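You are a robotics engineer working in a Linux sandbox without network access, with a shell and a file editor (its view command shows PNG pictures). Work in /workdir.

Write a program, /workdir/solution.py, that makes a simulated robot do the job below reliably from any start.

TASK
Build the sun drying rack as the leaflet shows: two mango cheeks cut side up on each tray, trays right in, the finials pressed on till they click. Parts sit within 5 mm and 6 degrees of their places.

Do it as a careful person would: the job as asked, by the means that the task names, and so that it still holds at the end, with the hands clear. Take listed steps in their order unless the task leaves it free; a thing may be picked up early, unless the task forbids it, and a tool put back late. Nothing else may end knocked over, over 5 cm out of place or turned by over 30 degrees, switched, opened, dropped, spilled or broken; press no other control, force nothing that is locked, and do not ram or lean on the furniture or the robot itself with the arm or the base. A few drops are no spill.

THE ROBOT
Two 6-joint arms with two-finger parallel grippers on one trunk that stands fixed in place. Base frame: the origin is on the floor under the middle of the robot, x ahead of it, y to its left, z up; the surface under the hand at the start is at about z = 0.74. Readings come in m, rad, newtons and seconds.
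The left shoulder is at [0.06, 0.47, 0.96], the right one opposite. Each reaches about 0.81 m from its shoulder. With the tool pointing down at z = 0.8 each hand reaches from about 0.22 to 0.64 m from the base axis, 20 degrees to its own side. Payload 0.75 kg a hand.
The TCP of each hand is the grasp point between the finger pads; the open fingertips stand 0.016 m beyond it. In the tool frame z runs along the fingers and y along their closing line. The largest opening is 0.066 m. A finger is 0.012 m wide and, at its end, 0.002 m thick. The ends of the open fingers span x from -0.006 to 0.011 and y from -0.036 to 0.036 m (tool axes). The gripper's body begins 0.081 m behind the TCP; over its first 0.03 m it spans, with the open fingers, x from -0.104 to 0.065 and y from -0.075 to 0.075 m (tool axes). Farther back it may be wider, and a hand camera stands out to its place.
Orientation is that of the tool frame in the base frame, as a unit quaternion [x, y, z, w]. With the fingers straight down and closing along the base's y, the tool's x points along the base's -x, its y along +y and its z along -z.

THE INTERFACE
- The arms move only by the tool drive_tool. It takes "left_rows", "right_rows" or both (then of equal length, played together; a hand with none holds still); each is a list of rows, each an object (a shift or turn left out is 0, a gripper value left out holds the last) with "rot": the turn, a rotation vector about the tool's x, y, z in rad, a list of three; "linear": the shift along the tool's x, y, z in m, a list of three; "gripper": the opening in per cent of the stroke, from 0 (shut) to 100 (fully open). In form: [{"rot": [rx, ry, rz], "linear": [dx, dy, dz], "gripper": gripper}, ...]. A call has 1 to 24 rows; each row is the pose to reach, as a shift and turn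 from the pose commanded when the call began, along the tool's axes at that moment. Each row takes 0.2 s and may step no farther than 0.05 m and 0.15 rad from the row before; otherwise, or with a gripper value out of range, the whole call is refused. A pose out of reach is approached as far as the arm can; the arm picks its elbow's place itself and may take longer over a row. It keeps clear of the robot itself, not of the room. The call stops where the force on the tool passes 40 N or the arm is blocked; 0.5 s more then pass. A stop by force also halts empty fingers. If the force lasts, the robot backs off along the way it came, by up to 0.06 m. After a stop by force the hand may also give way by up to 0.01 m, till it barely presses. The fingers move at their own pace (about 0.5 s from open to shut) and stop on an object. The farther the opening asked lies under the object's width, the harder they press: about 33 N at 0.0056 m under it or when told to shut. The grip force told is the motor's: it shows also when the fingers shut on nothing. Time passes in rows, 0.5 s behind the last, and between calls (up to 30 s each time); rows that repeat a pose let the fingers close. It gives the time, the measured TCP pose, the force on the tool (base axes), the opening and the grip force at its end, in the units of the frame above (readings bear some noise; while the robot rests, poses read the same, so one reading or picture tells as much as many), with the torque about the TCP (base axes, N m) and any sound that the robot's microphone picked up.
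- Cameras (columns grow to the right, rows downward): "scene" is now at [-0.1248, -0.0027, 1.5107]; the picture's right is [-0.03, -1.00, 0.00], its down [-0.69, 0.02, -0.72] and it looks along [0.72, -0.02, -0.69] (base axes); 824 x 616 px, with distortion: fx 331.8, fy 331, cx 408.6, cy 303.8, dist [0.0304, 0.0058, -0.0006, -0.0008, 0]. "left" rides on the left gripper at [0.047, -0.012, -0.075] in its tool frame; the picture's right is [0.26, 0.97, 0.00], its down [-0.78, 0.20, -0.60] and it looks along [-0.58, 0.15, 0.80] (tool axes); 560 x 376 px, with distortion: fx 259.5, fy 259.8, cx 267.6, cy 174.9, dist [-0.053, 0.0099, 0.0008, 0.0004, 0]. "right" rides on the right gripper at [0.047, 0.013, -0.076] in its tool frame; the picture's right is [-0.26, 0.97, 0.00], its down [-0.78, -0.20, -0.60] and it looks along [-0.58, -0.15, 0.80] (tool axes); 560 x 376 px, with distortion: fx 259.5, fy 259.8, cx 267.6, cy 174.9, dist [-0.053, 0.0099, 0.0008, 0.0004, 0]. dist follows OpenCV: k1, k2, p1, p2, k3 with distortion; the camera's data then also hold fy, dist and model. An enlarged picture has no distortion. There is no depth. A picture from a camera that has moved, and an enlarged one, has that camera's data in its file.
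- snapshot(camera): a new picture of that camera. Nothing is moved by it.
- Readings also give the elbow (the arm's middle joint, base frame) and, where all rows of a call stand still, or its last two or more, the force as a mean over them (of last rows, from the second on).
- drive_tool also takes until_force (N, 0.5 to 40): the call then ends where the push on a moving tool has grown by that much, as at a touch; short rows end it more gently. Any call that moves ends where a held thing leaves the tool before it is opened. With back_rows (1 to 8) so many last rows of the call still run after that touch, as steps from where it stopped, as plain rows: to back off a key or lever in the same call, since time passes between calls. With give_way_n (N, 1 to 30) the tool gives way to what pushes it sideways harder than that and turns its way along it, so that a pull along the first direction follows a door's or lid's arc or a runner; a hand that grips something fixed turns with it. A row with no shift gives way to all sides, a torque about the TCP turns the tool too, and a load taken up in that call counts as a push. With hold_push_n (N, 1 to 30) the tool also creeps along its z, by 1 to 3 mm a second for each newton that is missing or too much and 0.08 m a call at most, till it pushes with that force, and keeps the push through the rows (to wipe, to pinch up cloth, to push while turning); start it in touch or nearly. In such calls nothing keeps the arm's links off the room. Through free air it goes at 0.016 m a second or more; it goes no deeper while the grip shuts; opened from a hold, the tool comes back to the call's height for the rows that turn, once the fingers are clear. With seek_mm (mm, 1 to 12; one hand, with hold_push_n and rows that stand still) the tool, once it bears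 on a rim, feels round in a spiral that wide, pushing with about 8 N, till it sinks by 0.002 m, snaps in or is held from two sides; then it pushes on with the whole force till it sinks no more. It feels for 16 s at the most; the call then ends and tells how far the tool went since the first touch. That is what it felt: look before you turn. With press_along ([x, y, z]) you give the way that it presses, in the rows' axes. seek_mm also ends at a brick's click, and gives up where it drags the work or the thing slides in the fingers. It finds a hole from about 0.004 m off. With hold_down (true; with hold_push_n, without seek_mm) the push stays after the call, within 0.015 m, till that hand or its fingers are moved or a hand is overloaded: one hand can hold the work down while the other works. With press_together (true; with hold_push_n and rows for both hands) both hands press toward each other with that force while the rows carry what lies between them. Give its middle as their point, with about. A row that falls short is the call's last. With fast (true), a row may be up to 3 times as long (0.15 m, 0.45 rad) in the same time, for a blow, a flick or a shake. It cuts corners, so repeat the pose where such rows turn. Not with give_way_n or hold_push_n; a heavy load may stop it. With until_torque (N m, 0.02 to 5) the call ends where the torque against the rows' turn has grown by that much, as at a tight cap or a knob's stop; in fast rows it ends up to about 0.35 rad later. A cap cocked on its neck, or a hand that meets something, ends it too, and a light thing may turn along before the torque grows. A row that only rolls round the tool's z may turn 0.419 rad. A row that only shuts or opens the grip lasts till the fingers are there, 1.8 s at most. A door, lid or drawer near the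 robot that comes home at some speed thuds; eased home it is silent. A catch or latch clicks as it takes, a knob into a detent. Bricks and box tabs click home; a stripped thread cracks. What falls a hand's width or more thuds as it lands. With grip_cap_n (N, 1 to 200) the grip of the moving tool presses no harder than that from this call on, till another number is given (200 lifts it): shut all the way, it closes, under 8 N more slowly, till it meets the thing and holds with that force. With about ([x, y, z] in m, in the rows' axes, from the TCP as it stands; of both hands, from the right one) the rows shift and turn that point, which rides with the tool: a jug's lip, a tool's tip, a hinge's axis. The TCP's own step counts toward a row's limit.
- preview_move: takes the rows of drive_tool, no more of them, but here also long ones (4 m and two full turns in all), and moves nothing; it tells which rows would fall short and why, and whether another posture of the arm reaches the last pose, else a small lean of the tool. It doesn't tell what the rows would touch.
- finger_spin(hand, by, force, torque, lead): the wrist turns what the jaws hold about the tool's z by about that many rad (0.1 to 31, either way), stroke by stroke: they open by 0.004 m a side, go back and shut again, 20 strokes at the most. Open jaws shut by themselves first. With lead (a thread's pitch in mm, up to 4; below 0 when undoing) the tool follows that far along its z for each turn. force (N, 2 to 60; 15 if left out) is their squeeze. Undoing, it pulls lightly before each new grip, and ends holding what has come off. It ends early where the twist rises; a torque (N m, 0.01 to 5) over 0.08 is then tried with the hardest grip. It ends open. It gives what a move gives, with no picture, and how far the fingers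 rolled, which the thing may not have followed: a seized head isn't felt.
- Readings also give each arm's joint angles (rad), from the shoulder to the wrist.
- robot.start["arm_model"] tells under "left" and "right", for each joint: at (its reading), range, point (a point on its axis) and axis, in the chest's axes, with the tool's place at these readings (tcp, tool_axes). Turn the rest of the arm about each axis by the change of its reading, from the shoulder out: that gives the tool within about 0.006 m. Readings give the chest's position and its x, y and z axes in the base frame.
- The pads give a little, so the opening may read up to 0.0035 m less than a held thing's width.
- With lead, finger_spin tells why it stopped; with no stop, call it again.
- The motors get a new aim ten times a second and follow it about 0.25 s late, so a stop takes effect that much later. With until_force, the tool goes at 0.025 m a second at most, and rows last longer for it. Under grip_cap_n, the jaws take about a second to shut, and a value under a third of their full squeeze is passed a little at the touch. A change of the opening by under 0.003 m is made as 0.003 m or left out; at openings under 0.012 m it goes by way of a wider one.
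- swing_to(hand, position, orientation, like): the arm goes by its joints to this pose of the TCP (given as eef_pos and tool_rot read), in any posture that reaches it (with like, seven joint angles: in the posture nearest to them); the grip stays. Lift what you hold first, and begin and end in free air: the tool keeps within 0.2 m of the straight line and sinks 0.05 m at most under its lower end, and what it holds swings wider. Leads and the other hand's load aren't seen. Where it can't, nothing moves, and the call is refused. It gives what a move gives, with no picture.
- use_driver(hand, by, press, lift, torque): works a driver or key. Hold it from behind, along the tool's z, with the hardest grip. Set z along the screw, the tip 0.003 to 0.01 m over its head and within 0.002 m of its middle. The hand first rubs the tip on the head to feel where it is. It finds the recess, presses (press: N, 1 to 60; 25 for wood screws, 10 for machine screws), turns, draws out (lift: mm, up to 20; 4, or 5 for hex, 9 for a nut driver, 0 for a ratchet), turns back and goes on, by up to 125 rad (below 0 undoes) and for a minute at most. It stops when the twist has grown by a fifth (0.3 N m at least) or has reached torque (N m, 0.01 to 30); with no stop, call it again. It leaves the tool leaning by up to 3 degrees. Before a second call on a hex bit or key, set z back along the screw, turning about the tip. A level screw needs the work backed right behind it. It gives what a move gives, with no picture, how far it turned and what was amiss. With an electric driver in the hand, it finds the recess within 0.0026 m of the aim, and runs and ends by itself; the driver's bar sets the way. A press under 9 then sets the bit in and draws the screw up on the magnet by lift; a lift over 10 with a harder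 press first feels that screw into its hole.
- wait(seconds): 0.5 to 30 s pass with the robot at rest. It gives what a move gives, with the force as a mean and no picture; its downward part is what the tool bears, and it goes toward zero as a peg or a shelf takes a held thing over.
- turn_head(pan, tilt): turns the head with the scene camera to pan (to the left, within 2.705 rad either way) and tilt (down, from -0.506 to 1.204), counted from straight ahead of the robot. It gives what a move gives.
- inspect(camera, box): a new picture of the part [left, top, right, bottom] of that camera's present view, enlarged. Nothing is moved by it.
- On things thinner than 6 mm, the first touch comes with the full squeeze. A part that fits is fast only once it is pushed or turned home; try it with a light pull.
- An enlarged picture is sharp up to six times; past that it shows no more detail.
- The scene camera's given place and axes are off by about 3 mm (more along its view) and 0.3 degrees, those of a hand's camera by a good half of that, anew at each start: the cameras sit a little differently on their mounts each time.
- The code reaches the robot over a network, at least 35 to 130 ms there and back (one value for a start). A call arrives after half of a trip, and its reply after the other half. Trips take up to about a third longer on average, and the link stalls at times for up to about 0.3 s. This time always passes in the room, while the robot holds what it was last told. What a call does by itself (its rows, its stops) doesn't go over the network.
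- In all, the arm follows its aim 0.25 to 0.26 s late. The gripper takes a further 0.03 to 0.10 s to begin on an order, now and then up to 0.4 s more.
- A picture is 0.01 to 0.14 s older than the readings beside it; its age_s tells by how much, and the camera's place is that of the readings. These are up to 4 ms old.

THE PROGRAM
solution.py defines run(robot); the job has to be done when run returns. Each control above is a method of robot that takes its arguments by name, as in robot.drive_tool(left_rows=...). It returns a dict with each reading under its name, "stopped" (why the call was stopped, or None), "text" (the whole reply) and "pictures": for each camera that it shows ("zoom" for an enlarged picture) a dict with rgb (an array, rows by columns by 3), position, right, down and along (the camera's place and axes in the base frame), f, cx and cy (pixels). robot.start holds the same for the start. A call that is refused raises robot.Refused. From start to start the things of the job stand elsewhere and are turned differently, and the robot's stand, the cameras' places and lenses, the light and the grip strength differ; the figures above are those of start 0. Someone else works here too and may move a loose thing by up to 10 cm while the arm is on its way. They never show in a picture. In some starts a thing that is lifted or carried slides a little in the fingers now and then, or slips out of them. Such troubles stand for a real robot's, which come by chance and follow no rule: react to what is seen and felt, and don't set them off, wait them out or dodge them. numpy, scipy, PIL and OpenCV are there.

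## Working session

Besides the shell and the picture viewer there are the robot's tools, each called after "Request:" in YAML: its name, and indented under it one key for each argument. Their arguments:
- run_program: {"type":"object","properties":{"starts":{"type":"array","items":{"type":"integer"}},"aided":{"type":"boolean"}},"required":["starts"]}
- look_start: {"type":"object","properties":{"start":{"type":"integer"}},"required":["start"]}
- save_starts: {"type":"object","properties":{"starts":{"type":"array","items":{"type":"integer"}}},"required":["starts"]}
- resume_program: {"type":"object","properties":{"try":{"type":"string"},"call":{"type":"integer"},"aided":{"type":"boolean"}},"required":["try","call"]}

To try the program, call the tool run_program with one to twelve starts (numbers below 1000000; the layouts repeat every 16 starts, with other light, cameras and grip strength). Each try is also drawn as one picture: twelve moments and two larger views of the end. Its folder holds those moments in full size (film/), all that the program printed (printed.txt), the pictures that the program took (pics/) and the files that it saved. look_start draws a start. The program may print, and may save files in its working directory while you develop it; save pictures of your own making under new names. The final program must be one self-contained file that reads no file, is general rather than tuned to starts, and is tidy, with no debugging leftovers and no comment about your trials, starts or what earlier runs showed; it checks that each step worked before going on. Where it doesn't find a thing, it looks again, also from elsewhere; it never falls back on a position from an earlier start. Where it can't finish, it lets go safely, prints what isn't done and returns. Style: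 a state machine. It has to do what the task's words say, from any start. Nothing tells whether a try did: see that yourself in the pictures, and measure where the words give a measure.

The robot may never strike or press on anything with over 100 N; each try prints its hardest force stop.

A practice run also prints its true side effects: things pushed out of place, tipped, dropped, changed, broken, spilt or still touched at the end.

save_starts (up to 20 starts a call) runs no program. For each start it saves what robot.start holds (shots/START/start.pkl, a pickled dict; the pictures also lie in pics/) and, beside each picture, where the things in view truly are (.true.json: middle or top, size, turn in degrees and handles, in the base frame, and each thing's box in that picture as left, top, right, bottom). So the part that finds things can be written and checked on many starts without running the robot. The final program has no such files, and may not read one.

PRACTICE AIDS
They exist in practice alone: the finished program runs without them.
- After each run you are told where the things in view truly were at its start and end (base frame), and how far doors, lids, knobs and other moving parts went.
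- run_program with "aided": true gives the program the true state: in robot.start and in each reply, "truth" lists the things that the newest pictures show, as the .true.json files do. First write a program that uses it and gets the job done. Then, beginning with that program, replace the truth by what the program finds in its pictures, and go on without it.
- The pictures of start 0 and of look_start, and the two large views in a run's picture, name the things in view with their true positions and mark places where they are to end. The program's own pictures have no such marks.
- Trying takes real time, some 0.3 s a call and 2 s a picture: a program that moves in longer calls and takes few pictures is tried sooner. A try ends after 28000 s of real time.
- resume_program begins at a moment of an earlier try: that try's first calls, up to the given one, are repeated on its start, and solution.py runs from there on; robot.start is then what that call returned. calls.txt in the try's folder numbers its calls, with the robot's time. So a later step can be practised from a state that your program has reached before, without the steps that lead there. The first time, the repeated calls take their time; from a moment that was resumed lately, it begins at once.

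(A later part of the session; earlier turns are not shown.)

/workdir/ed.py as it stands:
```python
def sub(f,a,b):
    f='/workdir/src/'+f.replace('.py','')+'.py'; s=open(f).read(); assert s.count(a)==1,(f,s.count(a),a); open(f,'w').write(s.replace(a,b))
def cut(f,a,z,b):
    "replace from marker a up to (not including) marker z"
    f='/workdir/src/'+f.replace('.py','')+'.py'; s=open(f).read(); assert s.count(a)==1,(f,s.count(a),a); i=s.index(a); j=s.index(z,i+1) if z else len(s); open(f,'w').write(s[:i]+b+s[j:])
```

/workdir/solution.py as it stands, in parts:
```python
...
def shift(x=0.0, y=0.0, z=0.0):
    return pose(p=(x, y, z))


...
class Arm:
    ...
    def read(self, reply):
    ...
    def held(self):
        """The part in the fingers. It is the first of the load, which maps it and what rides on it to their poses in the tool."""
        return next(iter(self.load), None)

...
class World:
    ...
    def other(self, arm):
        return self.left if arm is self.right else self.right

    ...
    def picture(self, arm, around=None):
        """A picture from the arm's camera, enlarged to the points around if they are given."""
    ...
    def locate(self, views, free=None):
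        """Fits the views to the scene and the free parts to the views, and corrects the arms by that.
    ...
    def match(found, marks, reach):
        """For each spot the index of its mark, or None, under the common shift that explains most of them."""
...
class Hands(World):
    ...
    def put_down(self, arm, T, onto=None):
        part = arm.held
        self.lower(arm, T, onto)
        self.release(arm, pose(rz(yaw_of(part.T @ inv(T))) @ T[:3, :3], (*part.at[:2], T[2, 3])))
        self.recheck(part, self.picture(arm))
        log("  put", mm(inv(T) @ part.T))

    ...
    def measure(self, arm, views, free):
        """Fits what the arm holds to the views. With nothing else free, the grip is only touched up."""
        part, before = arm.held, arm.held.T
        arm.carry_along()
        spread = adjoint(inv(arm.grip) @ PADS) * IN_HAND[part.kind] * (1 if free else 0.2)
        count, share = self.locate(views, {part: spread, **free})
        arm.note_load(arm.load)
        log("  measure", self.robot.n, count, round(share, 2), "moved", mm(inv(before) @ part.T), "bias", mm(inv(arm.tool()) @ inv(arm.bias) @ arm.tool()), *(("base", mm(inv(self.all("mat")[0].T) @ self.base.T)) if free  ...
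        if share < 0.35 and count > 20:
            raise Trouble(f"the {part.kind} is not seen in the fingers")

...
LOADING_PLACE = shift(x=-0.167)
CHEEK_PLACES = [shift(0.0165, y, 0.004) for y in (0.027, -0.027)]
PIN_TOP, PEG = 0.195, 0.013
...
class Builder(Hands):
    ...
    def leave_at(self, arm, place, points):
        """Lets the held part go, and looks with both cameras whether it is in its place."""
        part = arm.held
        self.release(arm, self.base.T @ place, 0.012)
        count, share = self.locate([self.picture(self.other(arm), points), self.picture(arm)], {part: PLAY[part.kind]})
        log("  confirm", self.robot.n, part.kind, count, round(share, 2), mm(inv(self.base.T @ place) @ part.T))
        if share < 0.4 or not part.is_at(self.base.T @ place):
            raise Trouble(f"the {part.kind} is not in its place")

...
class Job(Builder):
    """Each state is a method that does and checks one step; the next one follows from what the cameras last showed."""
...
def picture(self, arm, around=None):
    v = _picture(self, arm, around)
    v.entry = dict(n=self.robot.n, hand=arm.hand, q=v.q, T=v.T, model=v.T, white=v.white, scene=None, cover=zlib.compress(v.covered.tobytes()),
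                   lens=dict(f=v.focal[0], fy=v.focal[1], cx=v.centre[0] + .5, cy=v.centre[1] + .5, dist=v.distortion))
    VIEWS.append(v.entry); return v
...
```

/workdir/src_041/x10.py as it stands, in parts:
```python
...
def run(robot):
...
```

```bash
cd /workdir && cat src/a_geom.py && cat src/c_vision.py; python3 -c "import pyflakes" ; cat src/x10.py
```

```text
"""Builds the sun drying rack with two arms, guided by the two hand cameras."""
import re
from collections import Counter, namedtuple
from contextlib import suppress
from copy import copy
from itertools import combinations

import cv2
import numpy as np
from scipy import sparse
from scipy.linalg import block_diag
from scipy.optimize import least_squares, linprog
from scipy.spatial.transform import Rotation

# ---------------------------------------------------------------- geometry

EX, EY, EZ = np.eye(3)
inv, norm = np.linalg.inv, np.linalg.norm
rad = np.radians


def rx(a):
    c, s = np.cos(a), np.sin(a)
    return np.array([[1, 0, 0], [0, c, -s], [0, s, c]])


def ry(a):
    c, s = np.cos(a), np.sin(a)
    return np.array([[c, 0, s], [0, 1, 0], [-s, 0, c]])


def rz(a):
    c, s = np.cos(a), np.sin(a)
    return np.array([[c, -s, 0], [s, c, 0], [0, 0, 1]])


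RING = np.array([rz(turn)[:, 0] for turn in rad(np.arange(0, 360, 45))])


def pose(R=np.eye(3), p=(0, 0, 0)):
    T = np.eye(4)
    T[:3, :3], T[:3, 3] = R, p
    return T


def shift(x=0.0, y=0.0, z=0.0):
    return pose(p=(x, y, z))


def planar(x, y, z, yaw=0.0):
    return pose(rz(yaw), (x, y, z))


def apply(T, points):
    return np.asarray(points) @ T[:3, :3].T + T[:3, 3]


def twist(v):
    """The pose that shifts by v[:3] and turns by the rotation vector v[3:]."""
    return pose(cv2.Rodrigues(np.array(v[3:], float))[0], v[:3])


def untwist(T):
    return np.r_[T[:3, 3], Rotation.from_matrix(T[:3, :3]).as_rotvec()]


def adjoint(T):
    """Turns a small twist in the frame T into the same twist in T's parent frame."""
    R = T[:3, :3]
    return np.block([[R, np.cross(T[:3, 3], R.T).T], [0 * R, R]])


def between(A, B, part):
    return A @ twist(untwist(inv(A) @ B) * part)


def yaw_of(T):
    return np.arctan2(T[1, 0], T[0, 0])


def tilt_of(T):
    return np.arccos(np.clip(T[2, 2], -1, 1))


def wrap(angle, period=2 * np.pi):
    return (angle + period / 2) % period - period / 2


def fingers(yaw=0.0, lean=0.0, spin=0.0):
    """Tool orientation (degrees): straight down, leaning towards the heading yaw, rolled by spin."""
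    return rz(rad(yaw)) @ ry(np.pi - rad(lean)) @ rz(rad(spin))


# ---------------------------------------------------------------- the arms' build

UPPER_ARM, ELBOW_KINK, FOREARM, HAND = 0.30594, 0.1974, 0.300, 0.1998
SIDE = {"left": 1, "right": -1}
JOINT_LOW = np.array([-2.9, -1.7, 0.38, -2.9, -1.7, -2.95])
JOINT_HIGH = np.array([2.9, 1.15, 2.9, 2.9, 2.1, 2.95])


def shoulder(hand):
    return np.array([0.06, 0.47 * SIDE[hand], 0.96])


def chain(hand, q):
    """The tool pose, and a point on and the direction of each joint's axis."""
    base = rz(q[0])
    fore = base @ ry(q[1] + q[2])
    top = shoulder(hand)
    elbow = top + base @ ry(q[1] + ELBOW_KINK)[:, 2] * UPPER_ARM
    wrist = elbow + fore[:, 2] * FOREARM
    rolled = fore @ rz(q[3])
    R = rolled @ ry(q[4]) @ rz(q[5])
    points = np.array([top, top, elbow, wrist, wrist, wrist])
    axes = np.array([EZ, base[:, 1], base[:, 1], fore[:, 2], rolled[:, 1], R[:, 2]])
    return pose(R, wrist + R[:, 2] * HAND), points, axes


def forward(hand, q):
    return chain(hand, q)[0]


def jacobian(hand, q):
    """Shift and turn of the tool (base axes) for each joint's motion."""
    T, points, axes = chain(hand, q)
    return np.c_[np.cross(axes, T[:3, 3] - points), axes].T


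def inverse(hand, T):
    """The elbow-up joint angles for a tool pose, or None where it is out of range."""
    w = T[:3, 3] - T[:3, 2] * HAND - shoulder(hand)
    cos = (w @ w - UPPER_ARM ** 2 - FOREARM ** 2) / (2 * UPPER_ARM * FOREARM)
    if abs(cos) >= 1:
        return None
    bend, heading = np.arccos(cos), np.arctan2(w[1], w[0])
    lift = np.arctan2(np.hypot(w[0], w[1]), w[2]) - np.arctan2(FOREARM * np.sin(bend), UPPER_ARM + FOREARM * cos)
    M = (rz(heading) @ ry(lift + bend)).T @ T[:3, :3]
    q = np.array([heading, lift - ELBOW_KINK, bend + ELBOW_KINK, np.arctan2(M[1, 2], M[0, 2]),
                  np.arccos(np.clip(M[2, 2], -1, 1)), np.arctan2(M[2, 1], -M[2, 0])])
    return q if np.all((q > JOINT_LOW) & (q < JOINT_HIGH)) else None


def joints_in(reply, hand):
    j, mirror = reply[hand + "_joint angles"], -SIDE[hand]
    return np.array([mirror * j[0], j[1], j[3], mirror * j[4], j[5], mirror * j[6]])


def tool_in(reply, hand):
    return pose(Rotation.from_quat(reply[hand + "_tool_rot"]).as_matrix(), reply[hand + "_eef_pos"])


# ---------------------------------------------------------------- seeing

MOUNT = {"left": twist([0.0468, -0.0127, -0.0750, -0.5445, -0.4185, 1.265]),
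         "right": twist([0.0460, 0.0122, -0.0757, -0.450, -0.582, 1.760])}
FINGER = np.array([(x, y, z) for xs, ys, z in (((-0.004, 0.008), (0.0, 0.002), 0.016),
                                               ((-0.024, 0.027), (0.003, 0.021), -0.046),
                                               ((-0.020, 0.025), (0.005, 0.024), -0.075)) for x in xs for y in ys])
MAP_CORNER, MAP_SIZE, MAP_STEP = np.array([0.22, -0.56]), (260, 520), 0.002
# The turns to try, and layers of: colour, height over the mat, coloured patches and the border round them (mm).
PATTERNS = {
    "base": (np.arange(-6, 7, 2), [(WOOD, 3, [(-70, 76, -91, 91)], 8), (WOOD, 22, [(-76, 68, -91, 91)], 8)]),
    "roof": (np.arange(-90, 90, 4), [(NET, 6, [(-46, -8, -52, 52), (8, 46, -52, 52)], 12)]),
    "tray": (np.arange(-180, 180, 4), [(CANE, 8, [(-37, 69, -57, 57), (-45, -37, -65, 65), (-69, -45, -10, 10)], 14)]),
}


class View:
    """One picture with its lens, the camera's pose T and a mask of what the robot itself covers."""

    def __init__(self, picture, T, white=None):
        self.rgb = picture["rgb"]
        self.height, self.width = self.rgb.shape[:2]
        self.focal = np.array([picture["f"], picture.get("fy", picture["f"])])
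        self.centre = np.array([picture["cx"], picture["cy"]]) - 0.5
        self.distortion = np.array(picture.get("dist", [0] * 5), float)
        self.T = T
        self.covered = np.zeros((self.height, self.width), np.uint8)
        self.light = cv2.GaussianBlur(self.rgb.astype(np.float32), (0, 0), 0.7) + 16
        self.white = np.zeros(3)
        self.white = self.own_white() if white is None else white

    def colours(self, light=None):
        """Brightness, red over green and green over blue, as logarithms against the mat's white."""
        c = np.log(self.light if light is None else light)
        return np.stack([c.mean(-1), c[..., 0] - c[..., 1], c[..., 1] - c[..., 2]], -1) - self.white

    def colours_at(self, uv):
        column, row = np.clip(np.round(uv), 0, [self.width - 1, self.height - 1]).astype(int).T
        return self.colours(self.light[row, column])

    def black(self, uv):
        """Which of the pixels are dark and grey, like the robot."""
        c = self.colours_at(uv)
        return (c[:, 0] < -0.7) & (norm(c[:, 1:], axis=1) < 0.12)

    def own_white(self):
        c = self.colours().reshape(-1, 3)[::7]
        plain = c[np.abs(c[:, 1:]).max(1) < 0.25]
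        return np.median(plain[plain[:, 0] > np.percentile(plain[:, 0], 90) - 0.3], 0)

    def pixels(self, X):
        depth = np.maximum(X[..., 2], 1e-3)
        x, y = X[..., 0] / depth, X[..., 1] / depth
        r = np.minimum(x * x + y * y, 3.0)
        k1, k2, p1, p2, _ = self.distortion
        gain = 1 + k1 * r + k2 * r * r
        bent = [x * gain + 2 * p1 * x * y + p2 * (r + 2 * x * x), y * gain + p1 * (r + 2 * y * y) + 2 * p2 * x * y]
        return np.stack(bent, -1) * self.focal + self.centre

    def project(self, points):
        return self.pixels(apply(inv(self.T), points))

    def sees(self, points, margin=3):
        X = apply(inv(self.T), points)
        uv = self.pixels(X)
        inside = ((X[:, 2] > 0.02) & (norm(X[:, :2], axis=1) < 1.7 * X[:, 2]) & (uv > margin).all(1)
                  & (uv < np.array([self.width, self.height]) - 1 - margin).all(1))
        inside[inside] = self.covered[uv[inside, 1].astype(int), uv[inside, 0].astype(int)] == 0
        return inside

    def rays(self, uv):
        plain = ((np.asarray(uv, float) - self.centre) / self.focal).reshape(-1, 1, 2)
        plain = cv2.undistortPoints(plain, np.eye(3), self.distortion).reshape(-1, 2)
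        return np.c_[plain, np.ones(len(plain))] @ self.T[:3, :3].T

    def on_level(self, uv, z):
        rays = self.rays(uv)
        return self.T[:3, 3] + rays * ((z - self.T[2, 3]) / np.minimum(rays[:, 2], -1e-3))[:, None]

    def cover(self, corners, margin=0.002):
        """Masks the convex body with these corners."""
        a, b = np.triu_indices(len(corners), 1)
        points = corners[a] + np.linspace(0, 1, 9)[:, None, None] * (corners[b] - corners[a])
        X = apply(inv(self.T), points.reshape(-1, 3))
        X = (X[:, None] + margin * np.array([EX, -EX, EY, -EY])).reshape(-1, 3)
        X = X[(X[:, 2] > 0.006) & (norm(X[:, :2], axis=1) < 1.73 * X[:, 2])]
        if len(X) > 2:
            cv2.fillConvexPoly(self.covered, cv2.convexHull(self.pixels(X).astype(np.int32)), 1)

    def cover_fingers(self, tool, opening, margin=0.002):
        for side in (1, -1):
            self.cover(apply(tool, (FINGER + EY * opening / 2) * [1, side, 1]), margin)


def like(colour, colours):
    """How much each pixel looks like the colour, from 0 to 1."""
    colour = np.asarray(colour)
    size = np.maximum(norm(colour, axis=-1), 1e-3)
    along = (colours[..., 1:] * colour).sum(-1) / size
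    across = np.sqrt(np.maximum((colours[..., 1:] ** 2).sum(-1) - along ** 2, 0))
    return np.clip(along / size * 3 - 0.7, 0, 1) * np.exp(-(across / (0.06 + 0.28 * size)) ** 4)


class Edges:
    """The edge points of the parts that show in a view, each with the nearby picture edges that may be it."""

    def __init__(self, view, parts, scene, reach):
        eye = view.T[:3, 3]
        found = []
        for index, part in enumerate(parts):
            own_eye = apply(inv(part.T), eye)
            points, out, shows, crease = part.shape.outline(own_eye)
            world = apply(part.T, points)
            keep = np.flatnonzero(shows & view.sees(world))
            turn, beside = part.T[:3, :3].T, points[keep] + 0.002 * out[keep]
            inward = crease[keep] | part.shape.hides(2 * beside - own_eye, beside)
            found.append((world[keep], part.shape.tangent[keep] @ turn, out[keep] @ turn, crease[keep], inward,
                          part.shape.colour[keep], np.full(len(keep), index)))
        columns = [np.concatenate(c) for c in zip(*found)]
        for part in scene:
            back = inv(part.T)
            clear = ~part.shape.hides(apply(back, columns[0]), apply(back, eye))
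            columns = [c[clear] for c in columns]
        self.points, tangent, out, self.crease, inward, colour, self.part = columns
        self.uv = view.project(self.points)
        along = view.project(self.points + tangent * 1e-4) - self.uv
        along /= norm(along, axis=1)[:, None] + 1e-12
        normal = np.c_[-along[:, 1], along[:, 0]]
        normal[((view.project(self.points + out * 1e-4) - self.uv) * normal).sum(1) < 0] *= -1
        self.slope = np.stack([((view.project(self.points + e * 1e-5) - self.uv) * normal).sum(1) * 1e5
                               for e in np.eye(3)], 1)
        self.offsets, self.merit = self.search(view, along, normal, colour, reach)
        self.telling = ~inward & ~view.black(self.uv - 2 * normal)

    def search(self, view, along, normal, colour, reach):
        if not len(self.uv):
            return np.zeros((0, 4)), np.zeros((0, 4))
        steps = np.arange(-np.ceil(reach) - 2.5, np.ceil(reach) + 2.6, 0.5)
        line = self.uv[:, None] + steps[:, None] * normal[:, None]
        light = sum(cv2.remap(view.light, (line + s * along[:, None]).astype(np.float32), None, cv2.INTER_LINEAR,
                              borderMode=cv2.BORDER_REPLICATE) for s in (-1.5, 0, 1.5)) / 3
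        profile = view.colours(light)
        change = light[:, 5:-3] - light[:, 3:-5]
        change = np.sqrt(change.mean(2) ** 2 + 4 * change.var(2))
        before, here, after = change[:, :-2], change[:, 1:-1], change[:, 2:]
        alike = like(colour[:, None], profile)
        inner, outer = alike[:, 1:-9], alike[:, 9:-1]
        plain = ~colour.any(1)
        inner[plain] = 0.5 * (norm(profile[plain, 1:-9, 1:], axis=2) < 0.12)
        outer[plain] = 0.5 * (norm(profile[plain, 9:-1, 1:], axis=2) < 0.12)
        strength = np.clip(here / light[:, 5:-5].mean(2) / 0.1 - 0.2, 0, 1) * (here >= before) * (here > after)
        merit = strength * inner * np.where(self.crease[:, None], 0.15 * outer, 1 - 0.7 * outer)
        offsets = steps[5:-5] + 0.25 * (before - after) / np.minimum(before - 2 * here + after, -1e-6)
        best = np.argsort(-merit, 1)[:, :4]
        return np.take_along_axis(offsets, best, 1), np.take_along_axis(merit, best, 1)

    def motion(self, T):
        """How the points move across their edges, in pixels, as a body at T is twisted."""
        slope = self.slope @ T[:3, :3]
        return np.c_[slope, np.cross(apply(inv(T), self.points), slope)]


def fit(views, scene, free, camera=(0.0015, 0.005), reach=6, used=None, shared=0, borne=lambda part: (), anchors=None):
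    """Moves the cameras and the free parts till the parts' edges lie on the pictures' edges.

    free maps each part to the spread of its pose's six twists, camera gives each camera's spread in place and angle
    round its anchor (where it is, if there are none), shared the covariance that the cameras have in common;
    only the used parts' edges count, and what is borne by a part moves with it.
    Returns, for each part, how many points of its outline show and the share of them that was found."""
    used = list(scene if used is None else used)
    bodies = list(free) + list(views)
    spread = block_diag(*(s if s.ndim > 1 else np.diag(s) for s in [*free.values(), *[np.repeat(camera, 3)] * len(views)]))
    prior = spread @ spread.T + 1e-13 * np.eye(len(spread))
    prior[6 * len(free):, 6 * len(free):] += shared
    prior = inv(prior)
    groups = [(part, *borne(part)) for part in free] + [(view,) for view in views]
    moved = np.zeros(len(spread))
    if anchors:
        moved[6 * len(free):] = np.ravel([untwist(inv(T) @ view.T) for T, view in zip(anchors, views)])
    for blur in (reach / 2, reach / 4 + 0.3, 0.8):
        edges = [Edges(view, used, scene, 2.2 * blur + 0.5) for view in views]
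        blocks = []
        for i, (view, e) in enumerate(zip(views, edges)):
            J = np.zeros((len(e.part), len(spread)))
            J[:, 6 * (len(free) + i):][:, :6] = -e.motion(view.T)
            for k, part in enumerate(free):
                own = np.isin(e.part, [used.index(member) for member in groups[k]])
                J[own, 6 * k:6 * k + 6] = e.motion(part.T)[own]
            blocks.append(sparse.csr_matrix(J))
        J = sparse.vstack(blocks).tocsr()
        offsets, merit, owner, telling = (np.concatenate([getattr(e, name) for e in edges])
                                          for name in ("offsets", "merit", "part", "telling"))
        step = np.zeros(len(spread))
        for width in blur * np.array([1, 1, 0.85, 0.7, 0.7, 0.6, 0.6]):
            match = merit * np.exp(-0.5 * ((offsets - (J @ step)[:, None]) / width) ** 2)
            match /= match.sum(1, keepdims=True) + 0.25
            weight = 0.5 / max(width, 0.7) ** 2
            information = weight * (J.T @ J.multiply(match.sum(1)[:, None])).toarray()
            step = np.linalg.solve(information + prior, weight * (J.T @ (match * offsets).sum(1)) - prior @ moved)
        moved += step
        for body, group, change in zip(bodies, groups, step.reshape(-1, 6)):
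            motion = body.T @ twist(change) @ inv(body.T)
            for member in group:
                member.T = motion @ member.T
    for k, body in enumerate(bodies):
        body.information = information[6 * k:6 * k + 6, 6 * k:6 * k + 6]
    hit = (np.minimum(merit / 0.25, 1) * (np.abs(offsets - (J @ step)[:, None]) < 1.0)).max(1)
    return {part: (int(own.sum()), hit[own].sum() / max(own.sum(), 1))
            for part, own in ((p, (owner == i) & telling) for i, p in enumerate(used))}


def spots(view):
    """The finials and the cheeks' cut faces that show whole, as (kind, x, y, yaw)."""
    found, c = [], view.colours()
    red = (c[..., 1] > 0.42) & (c[..., 2] < 0.17)
    flesh = (np.abs(c[..., 1]) < 0.08) & (c[..., 2] > 0.12) & (c[..., 0] > -0.55)
    for kind, mask, z, least, most in (("finial", red, 0.010, 200, 1300), ("cheek", flesh, 0.022, 1500, 3600)):
        mask = cv2.morphologyEx(mask.astype(np.uint8), cv2.MORPH_OPEN, np.ones((3, 3)))
        for contour in cv2.findContours(mask, cv2.RETR_EXTERNAL, cv2.CHAIN_APPROX_NONE)[0]:
            hull = cv2.convexHull(contour)
            outline = view.on_level(contour[:, 0], MAT_Z + z)
            if cv2.contourArea(contour) < max(25, 0.8 * cv2.contourArea(hull)) or not view.sees(outline, 1.5).all():
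                continue
            m = cv2.moments((view.on_level(hull[:, 0], MAT_Z + z)[:, :2] * 1000).astype(np.float32))
            if least < m["m00"] < most:
                place = np.array([m["m10"] / m["m00"] / 1000, m["m01"] / m["m00"] / 1000, MAT_Z + z])
                if np.all(np.abs((place[:2] - MAP_CORNER) / MAP_STEP / MAP_SIZE - 0.5) < 0.5):
                    found.append((kind, place, 0.5 * np.arctan2(2 * m["mu11"], m["mu20"] - m["mu02"])))
    return found


def shows_bore(views, T):
    """Whether the middle of a finial's underside, were it at T, is as much darker than its rim as the bore is."""
    rim, middle = apply(T, 0.0075 * RING), apply(T, 0.002 * RING)
    contrasts = [np.median(view.colours_at(view.project(rim))[:, 0] - view.colours_at(view.project(middle))[:, 0])
                 for view in views if view.sees(rim).all()]
    return bool(contrasts) and np.median(contrasts) > 0.62


def overhead(views, colour, z):
    """A map from above of where the level z has the colour in most views."""
    x, y = np.meshgrid(*(np.arange(n) * MAP_STEP + c for n, c in zip(MAP_SIZE, MAP_CORNER)), indexing="ij")
    points = np.c_[x.ravel(), y.ravel(), np.full(x.size, z)]
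    total, count = np.zeros(x.shape), np.zeros(x.shape)
    for view in views:
        alike = np.exp(-(norm(view.colours()[..., 1:] - colour, axis=2) / (0.3 * norm(colour))) ** 4).astype(np.float32)
        uv = view.project(points).reshape(*x.shape, 2).astype(np.float32)
        rays = view.T[:3, 3] - points
        weight = (view.sees(points) * (rays[:, 2] / norm(rays, axis=1) ** 2) ** 2).reshape(x.shape)
        total += weight * cv2.remap(alike, uv, None, cv2.INTER_LINEAR)
        count += weight
    return (total / (count + 0.1)).astype(np.float32)


def search(views, kind, most):
    """The likeliest poses of a large part, best first, from its pattern of colour seen from above."""
    turns, layers = PATTERNS[kind]
    u, v = np.meshgrid(*[np.arange(-60, 61) * MAP_STEP * 1000] * 2, indexing="ij")
    scores = np.zeros((len(turns), *MAP_SIZE), np.float32)
    for colour, z, patches, border in layers:
        picture = overhead(views, colour, MAT_Z + z / 1000)
        for score, yaw in zip(scores, rad(turns)):
            x, y = u * np.cos(yaw) + v * np.sin(yaw), v * np.cos(yaw) - u * np.sin(yaw)
            away = np.min([np.max([a - x, x - b, c - y, y - d], 0) for a, b, c, d in patches], 0)
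            inside, around = away < 0, (away > 1) & (away < border)
            score += cv2.filter2D(picture, -1, inside / inside.sum() - around / around.sum()) / len(layers)
    best, which = np.max(scores, 0), np.argmax(scores, 0)
    found = []
    for _ in range(most):
        i, j = np.unravel_index(best.argmax(), best.shape)
        if best[i, j] > 0.12:
            found.append(planar(*(MAP_CORNER + np.array([i, j]) * MAP_STEP), MAT_Z, rad(turns[which[i, j]])))
        cv2.circle(best, (int(j), int(i)), int(0.08 / MAP_STEP), -1, -1)
    return found


def votes(views, images, points):
    """For each point, the sum of its values in the views' images, and the number of views that see it."""
    total, count = np.zeros(len(points)), np.zeros(len(points))
    for view, image in zip(views, images):
        shown = view.sees(points)
        column, row = np.round(view.project(points[shown])).astype(int).T
        total[shown] += image[row, column]
        count += shown
    return total, count


def brass_pins(views):
    """Where pins may be, the surest first: on each brass spot's sight line, the point that most views show as brass."""
    masks = [np.float32((like(BRASS, c) > 0.9) & (c[..., 2] > 0.52)) for c in (view.colours() for view in views)]
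    masks, found, pins = [cv2.GaussianBlur(mask, (0, 0), 1.5) for mask in masks], [], []
    for view, mask in zip(views, masks):
        for uv in cv2.connectedComponentsWithStats(np.uint8(mask > 0.4))[3][1:]:
            points = view.T[:3, 3] + np.arange(0.08, 0.6, 0.002)[:, None] * view.rays(uv)
            total = votes(views, masks, points)[0] * (np.abs(points[:, 2] - MAT_Z - 0.1) < 0.11)
            found.append((total.max(), points[total.argmax()]))
    for total, point in sorted(found, key=lambda item: -item[0]):
        if total > 1.2 and all(norm(point - pin) > 0.014 for pin in pins):
            pins.append(point)
    return [tuple(pin) for pin in pins[:10]]


def ladder_poses(views, a, b):
    """Groups of likely poses of a ladder with its pins at a and b: those whose posts reach the table and look most like wood."""
    posts = np.array([(x, 0, z) for x in (-0.046, 0.046) for z in np.linspace(0.015, 0.16, 12)])
    across = pose(Rotation.align_vectors([a - b], [EX])[0].as_matrix(), (a + b) / 2)
    rolls = [across @ pose(rx(roll)) @ shift(z=-LADDER_PINS[0, 2]) for roll in rad(np.arange(0, 360, 5))]
    rolls = [T for T in rolls if -0.016 < apply(T, posts)[:, 2].min() - MAT_Z < 0.045]
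    woods = [like(WOOD, view.colours()) for view in views]
    total, count = votes(views, woods, np.reshape([apply(T, posts) for T in rolls], (-1, 3)))
    best = np.argsort(-(total / (count + 1)).reshape(-1, len(posts)).mean(1))
    return [[rolls[k], rolls[k] @ planar(0, 0, 0, np.pi)] for k in best[:7]]
# ---- fault injection: the fingers let go by chance early in a carry
CHANCE = dict(cheek=0.25, finial=0.3, tray=0.15, roof=0.4, ladder=0.0)
_close, _command = Hands.close_on, Arm.command
def close_on(self, arm, part, grasp):
    _close(self, arm, part, grasp)
    arm.fuse = RNG.uniform(0.02, 0.14) if RNG.random() < CHANCE[part.kind] else None
def command(self, aims, opening=None, **options):
    if self.held and getattr(self, "fuse", None):
        last = self.aim
        for k, aim in enumerate(aims):
            self.fuse -= norm(aim[:3, 3] - last[:3, 3]); last = aim
            if self.fuse <= 0:
                self.fuse = None
                if k: _command(self, aims[:k])
                fallen, self.load = list(self.load), {}
                log("INJECT", self.robot.n, fallen[0].kind, len(fallen), mm(fallen[0].T))
                _command(self, aims[k:k + 2], self.width + 0.007)
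                _command(self, [self.aim], 0.0)
                raise Trouble(f"the {fallen[0].kind} slipped (injected)", *fallen)
    return _command(self, aims, opening, **options)
Hands.close_on, Arm.command = close_on, command
MOST_STEPS = 200
def run(robot):
    global RNG
    RNG = np.random.default_rng(int(robot.start["pictures"]["left"]["rgb"].sum()))
    w = Job(Tap(robot)); tap = w.robot
    try:
        w.run()
    except Exception as e:
        print("ended by", repr(e)); log(traceback.format_exc())
    dump(tap)Traceback (most recent call last):
  File "<string>", line 1, in <module>
    import pyflakes
ModuleNotFoundError: No module named 'pyflakes'
```

```bash
cd /workdir && cat > final.py <<'EOF'
"builds the tidy single file"
import glob,re,ast,collections,py_compile
s=''.join(open(f).read().rstrip('\n')+'\n\n\n' for f in sorted(glob.glob('/workdir/src/[a-h]_*.py')))
s='\n'.join(l for l in s.split('\n') if not re.match(r'\s*(log|checkpoint)\(',l))
for a,b in (('part, before = arm.held, arm.held.T\n','part = arm.held\n'),('        count, share = self.locate([self.picture(self.other(arm), points)','        _, share = self.locate([self.picture(self.other(arm), points)')):
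    assert s.count(a)==1,a; s=s.replace(a,b)
s+='def run(robot):\n    Job(robot).run()\n'
s=re.sub(r'\n{4,}','\n\n\n',s)
open('/workdir/solution.py','w').write(s); py_compile.compile('/workdir/solution.py',doraise=True)
t=ast.parse(s); loads=collections.Counter([n.id for n in ast.walk(t) if isinstance(n,ast.Name) and isinstance(n.ctx,ast.Load)]+[n.attr for n in ast.walk(t) if isinstance(n,ast.Attribute) and isinstance(n.ctx,ast.Load)])
for n in ast.walk(t):
    if isinstance(n,(ast.FunctionDef,ast.ClassDef)) and not loads[n.name] and not n.name.startswith('__'): print('unused',n.name)
    if isinstance(n,ast.alias) and not loads[n.asname or n.name]: print('unused import',n.name)
    if isinstance(n,ast.Attribute) and isinstance(n.ctx,ast.Store) and not loads[n.attr]: print('unused attr',n.attr)
    if isinstance(n,ast.FunctionDef):
        names=[m for m in ast.walk(n) if isinstance(m,ast.Name)]
        u=({m.id for m in names if isinstance(m.ctx,ast.Store)}|{a.arg for a in n.args.args})-{m.id for m in names if isinstance(m.ctx,ast.Load)}-{'_','self'}
        if u: print('unused in',n.name,u)
for n in t.body:
    if isinstance(n,ast.Assign):
        for m in ast.walk(n):
            if isinstance(m,ast.Name) and isinstance(m.ctx,ast.Store) and not loads[m.id]: print('unused global',m.id)
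import builtins
stores={n.id for n in ast.walk(t) if isinstance(n,ast.Name) and isinstance(n.ctx,ast.Store)}|{n.name for n in ast.walk(t) if isinstance(n,(ast.FunctionDef,ast.ClassDef,ast.ExceptHandler))}|{n.arg for n in ast.walk(t) if isinstance(n,ast.arg)}|{n.asname or n.name for n in ast.walk(t) if isinstance(n,ast.alias)}
print('undefined',{n.id for n in ast.walk(t) if isinstance(n,ast.Name)}-stores-set(dir(builtins)))
print(s.count('\n'),'lines, widest',max(map(len,s.split('\n'))))
EOF
python3 - <<'EOF'
from ed import *
sub('g_build','shift(0.0165, y, 0.004)','shift(0.017, y, 0.004)')
EOF
python3 final.py; ./mk.sh x10.py
```

```text
unused in search {'score'}
undefined set()
2200 lines, widest 132
```

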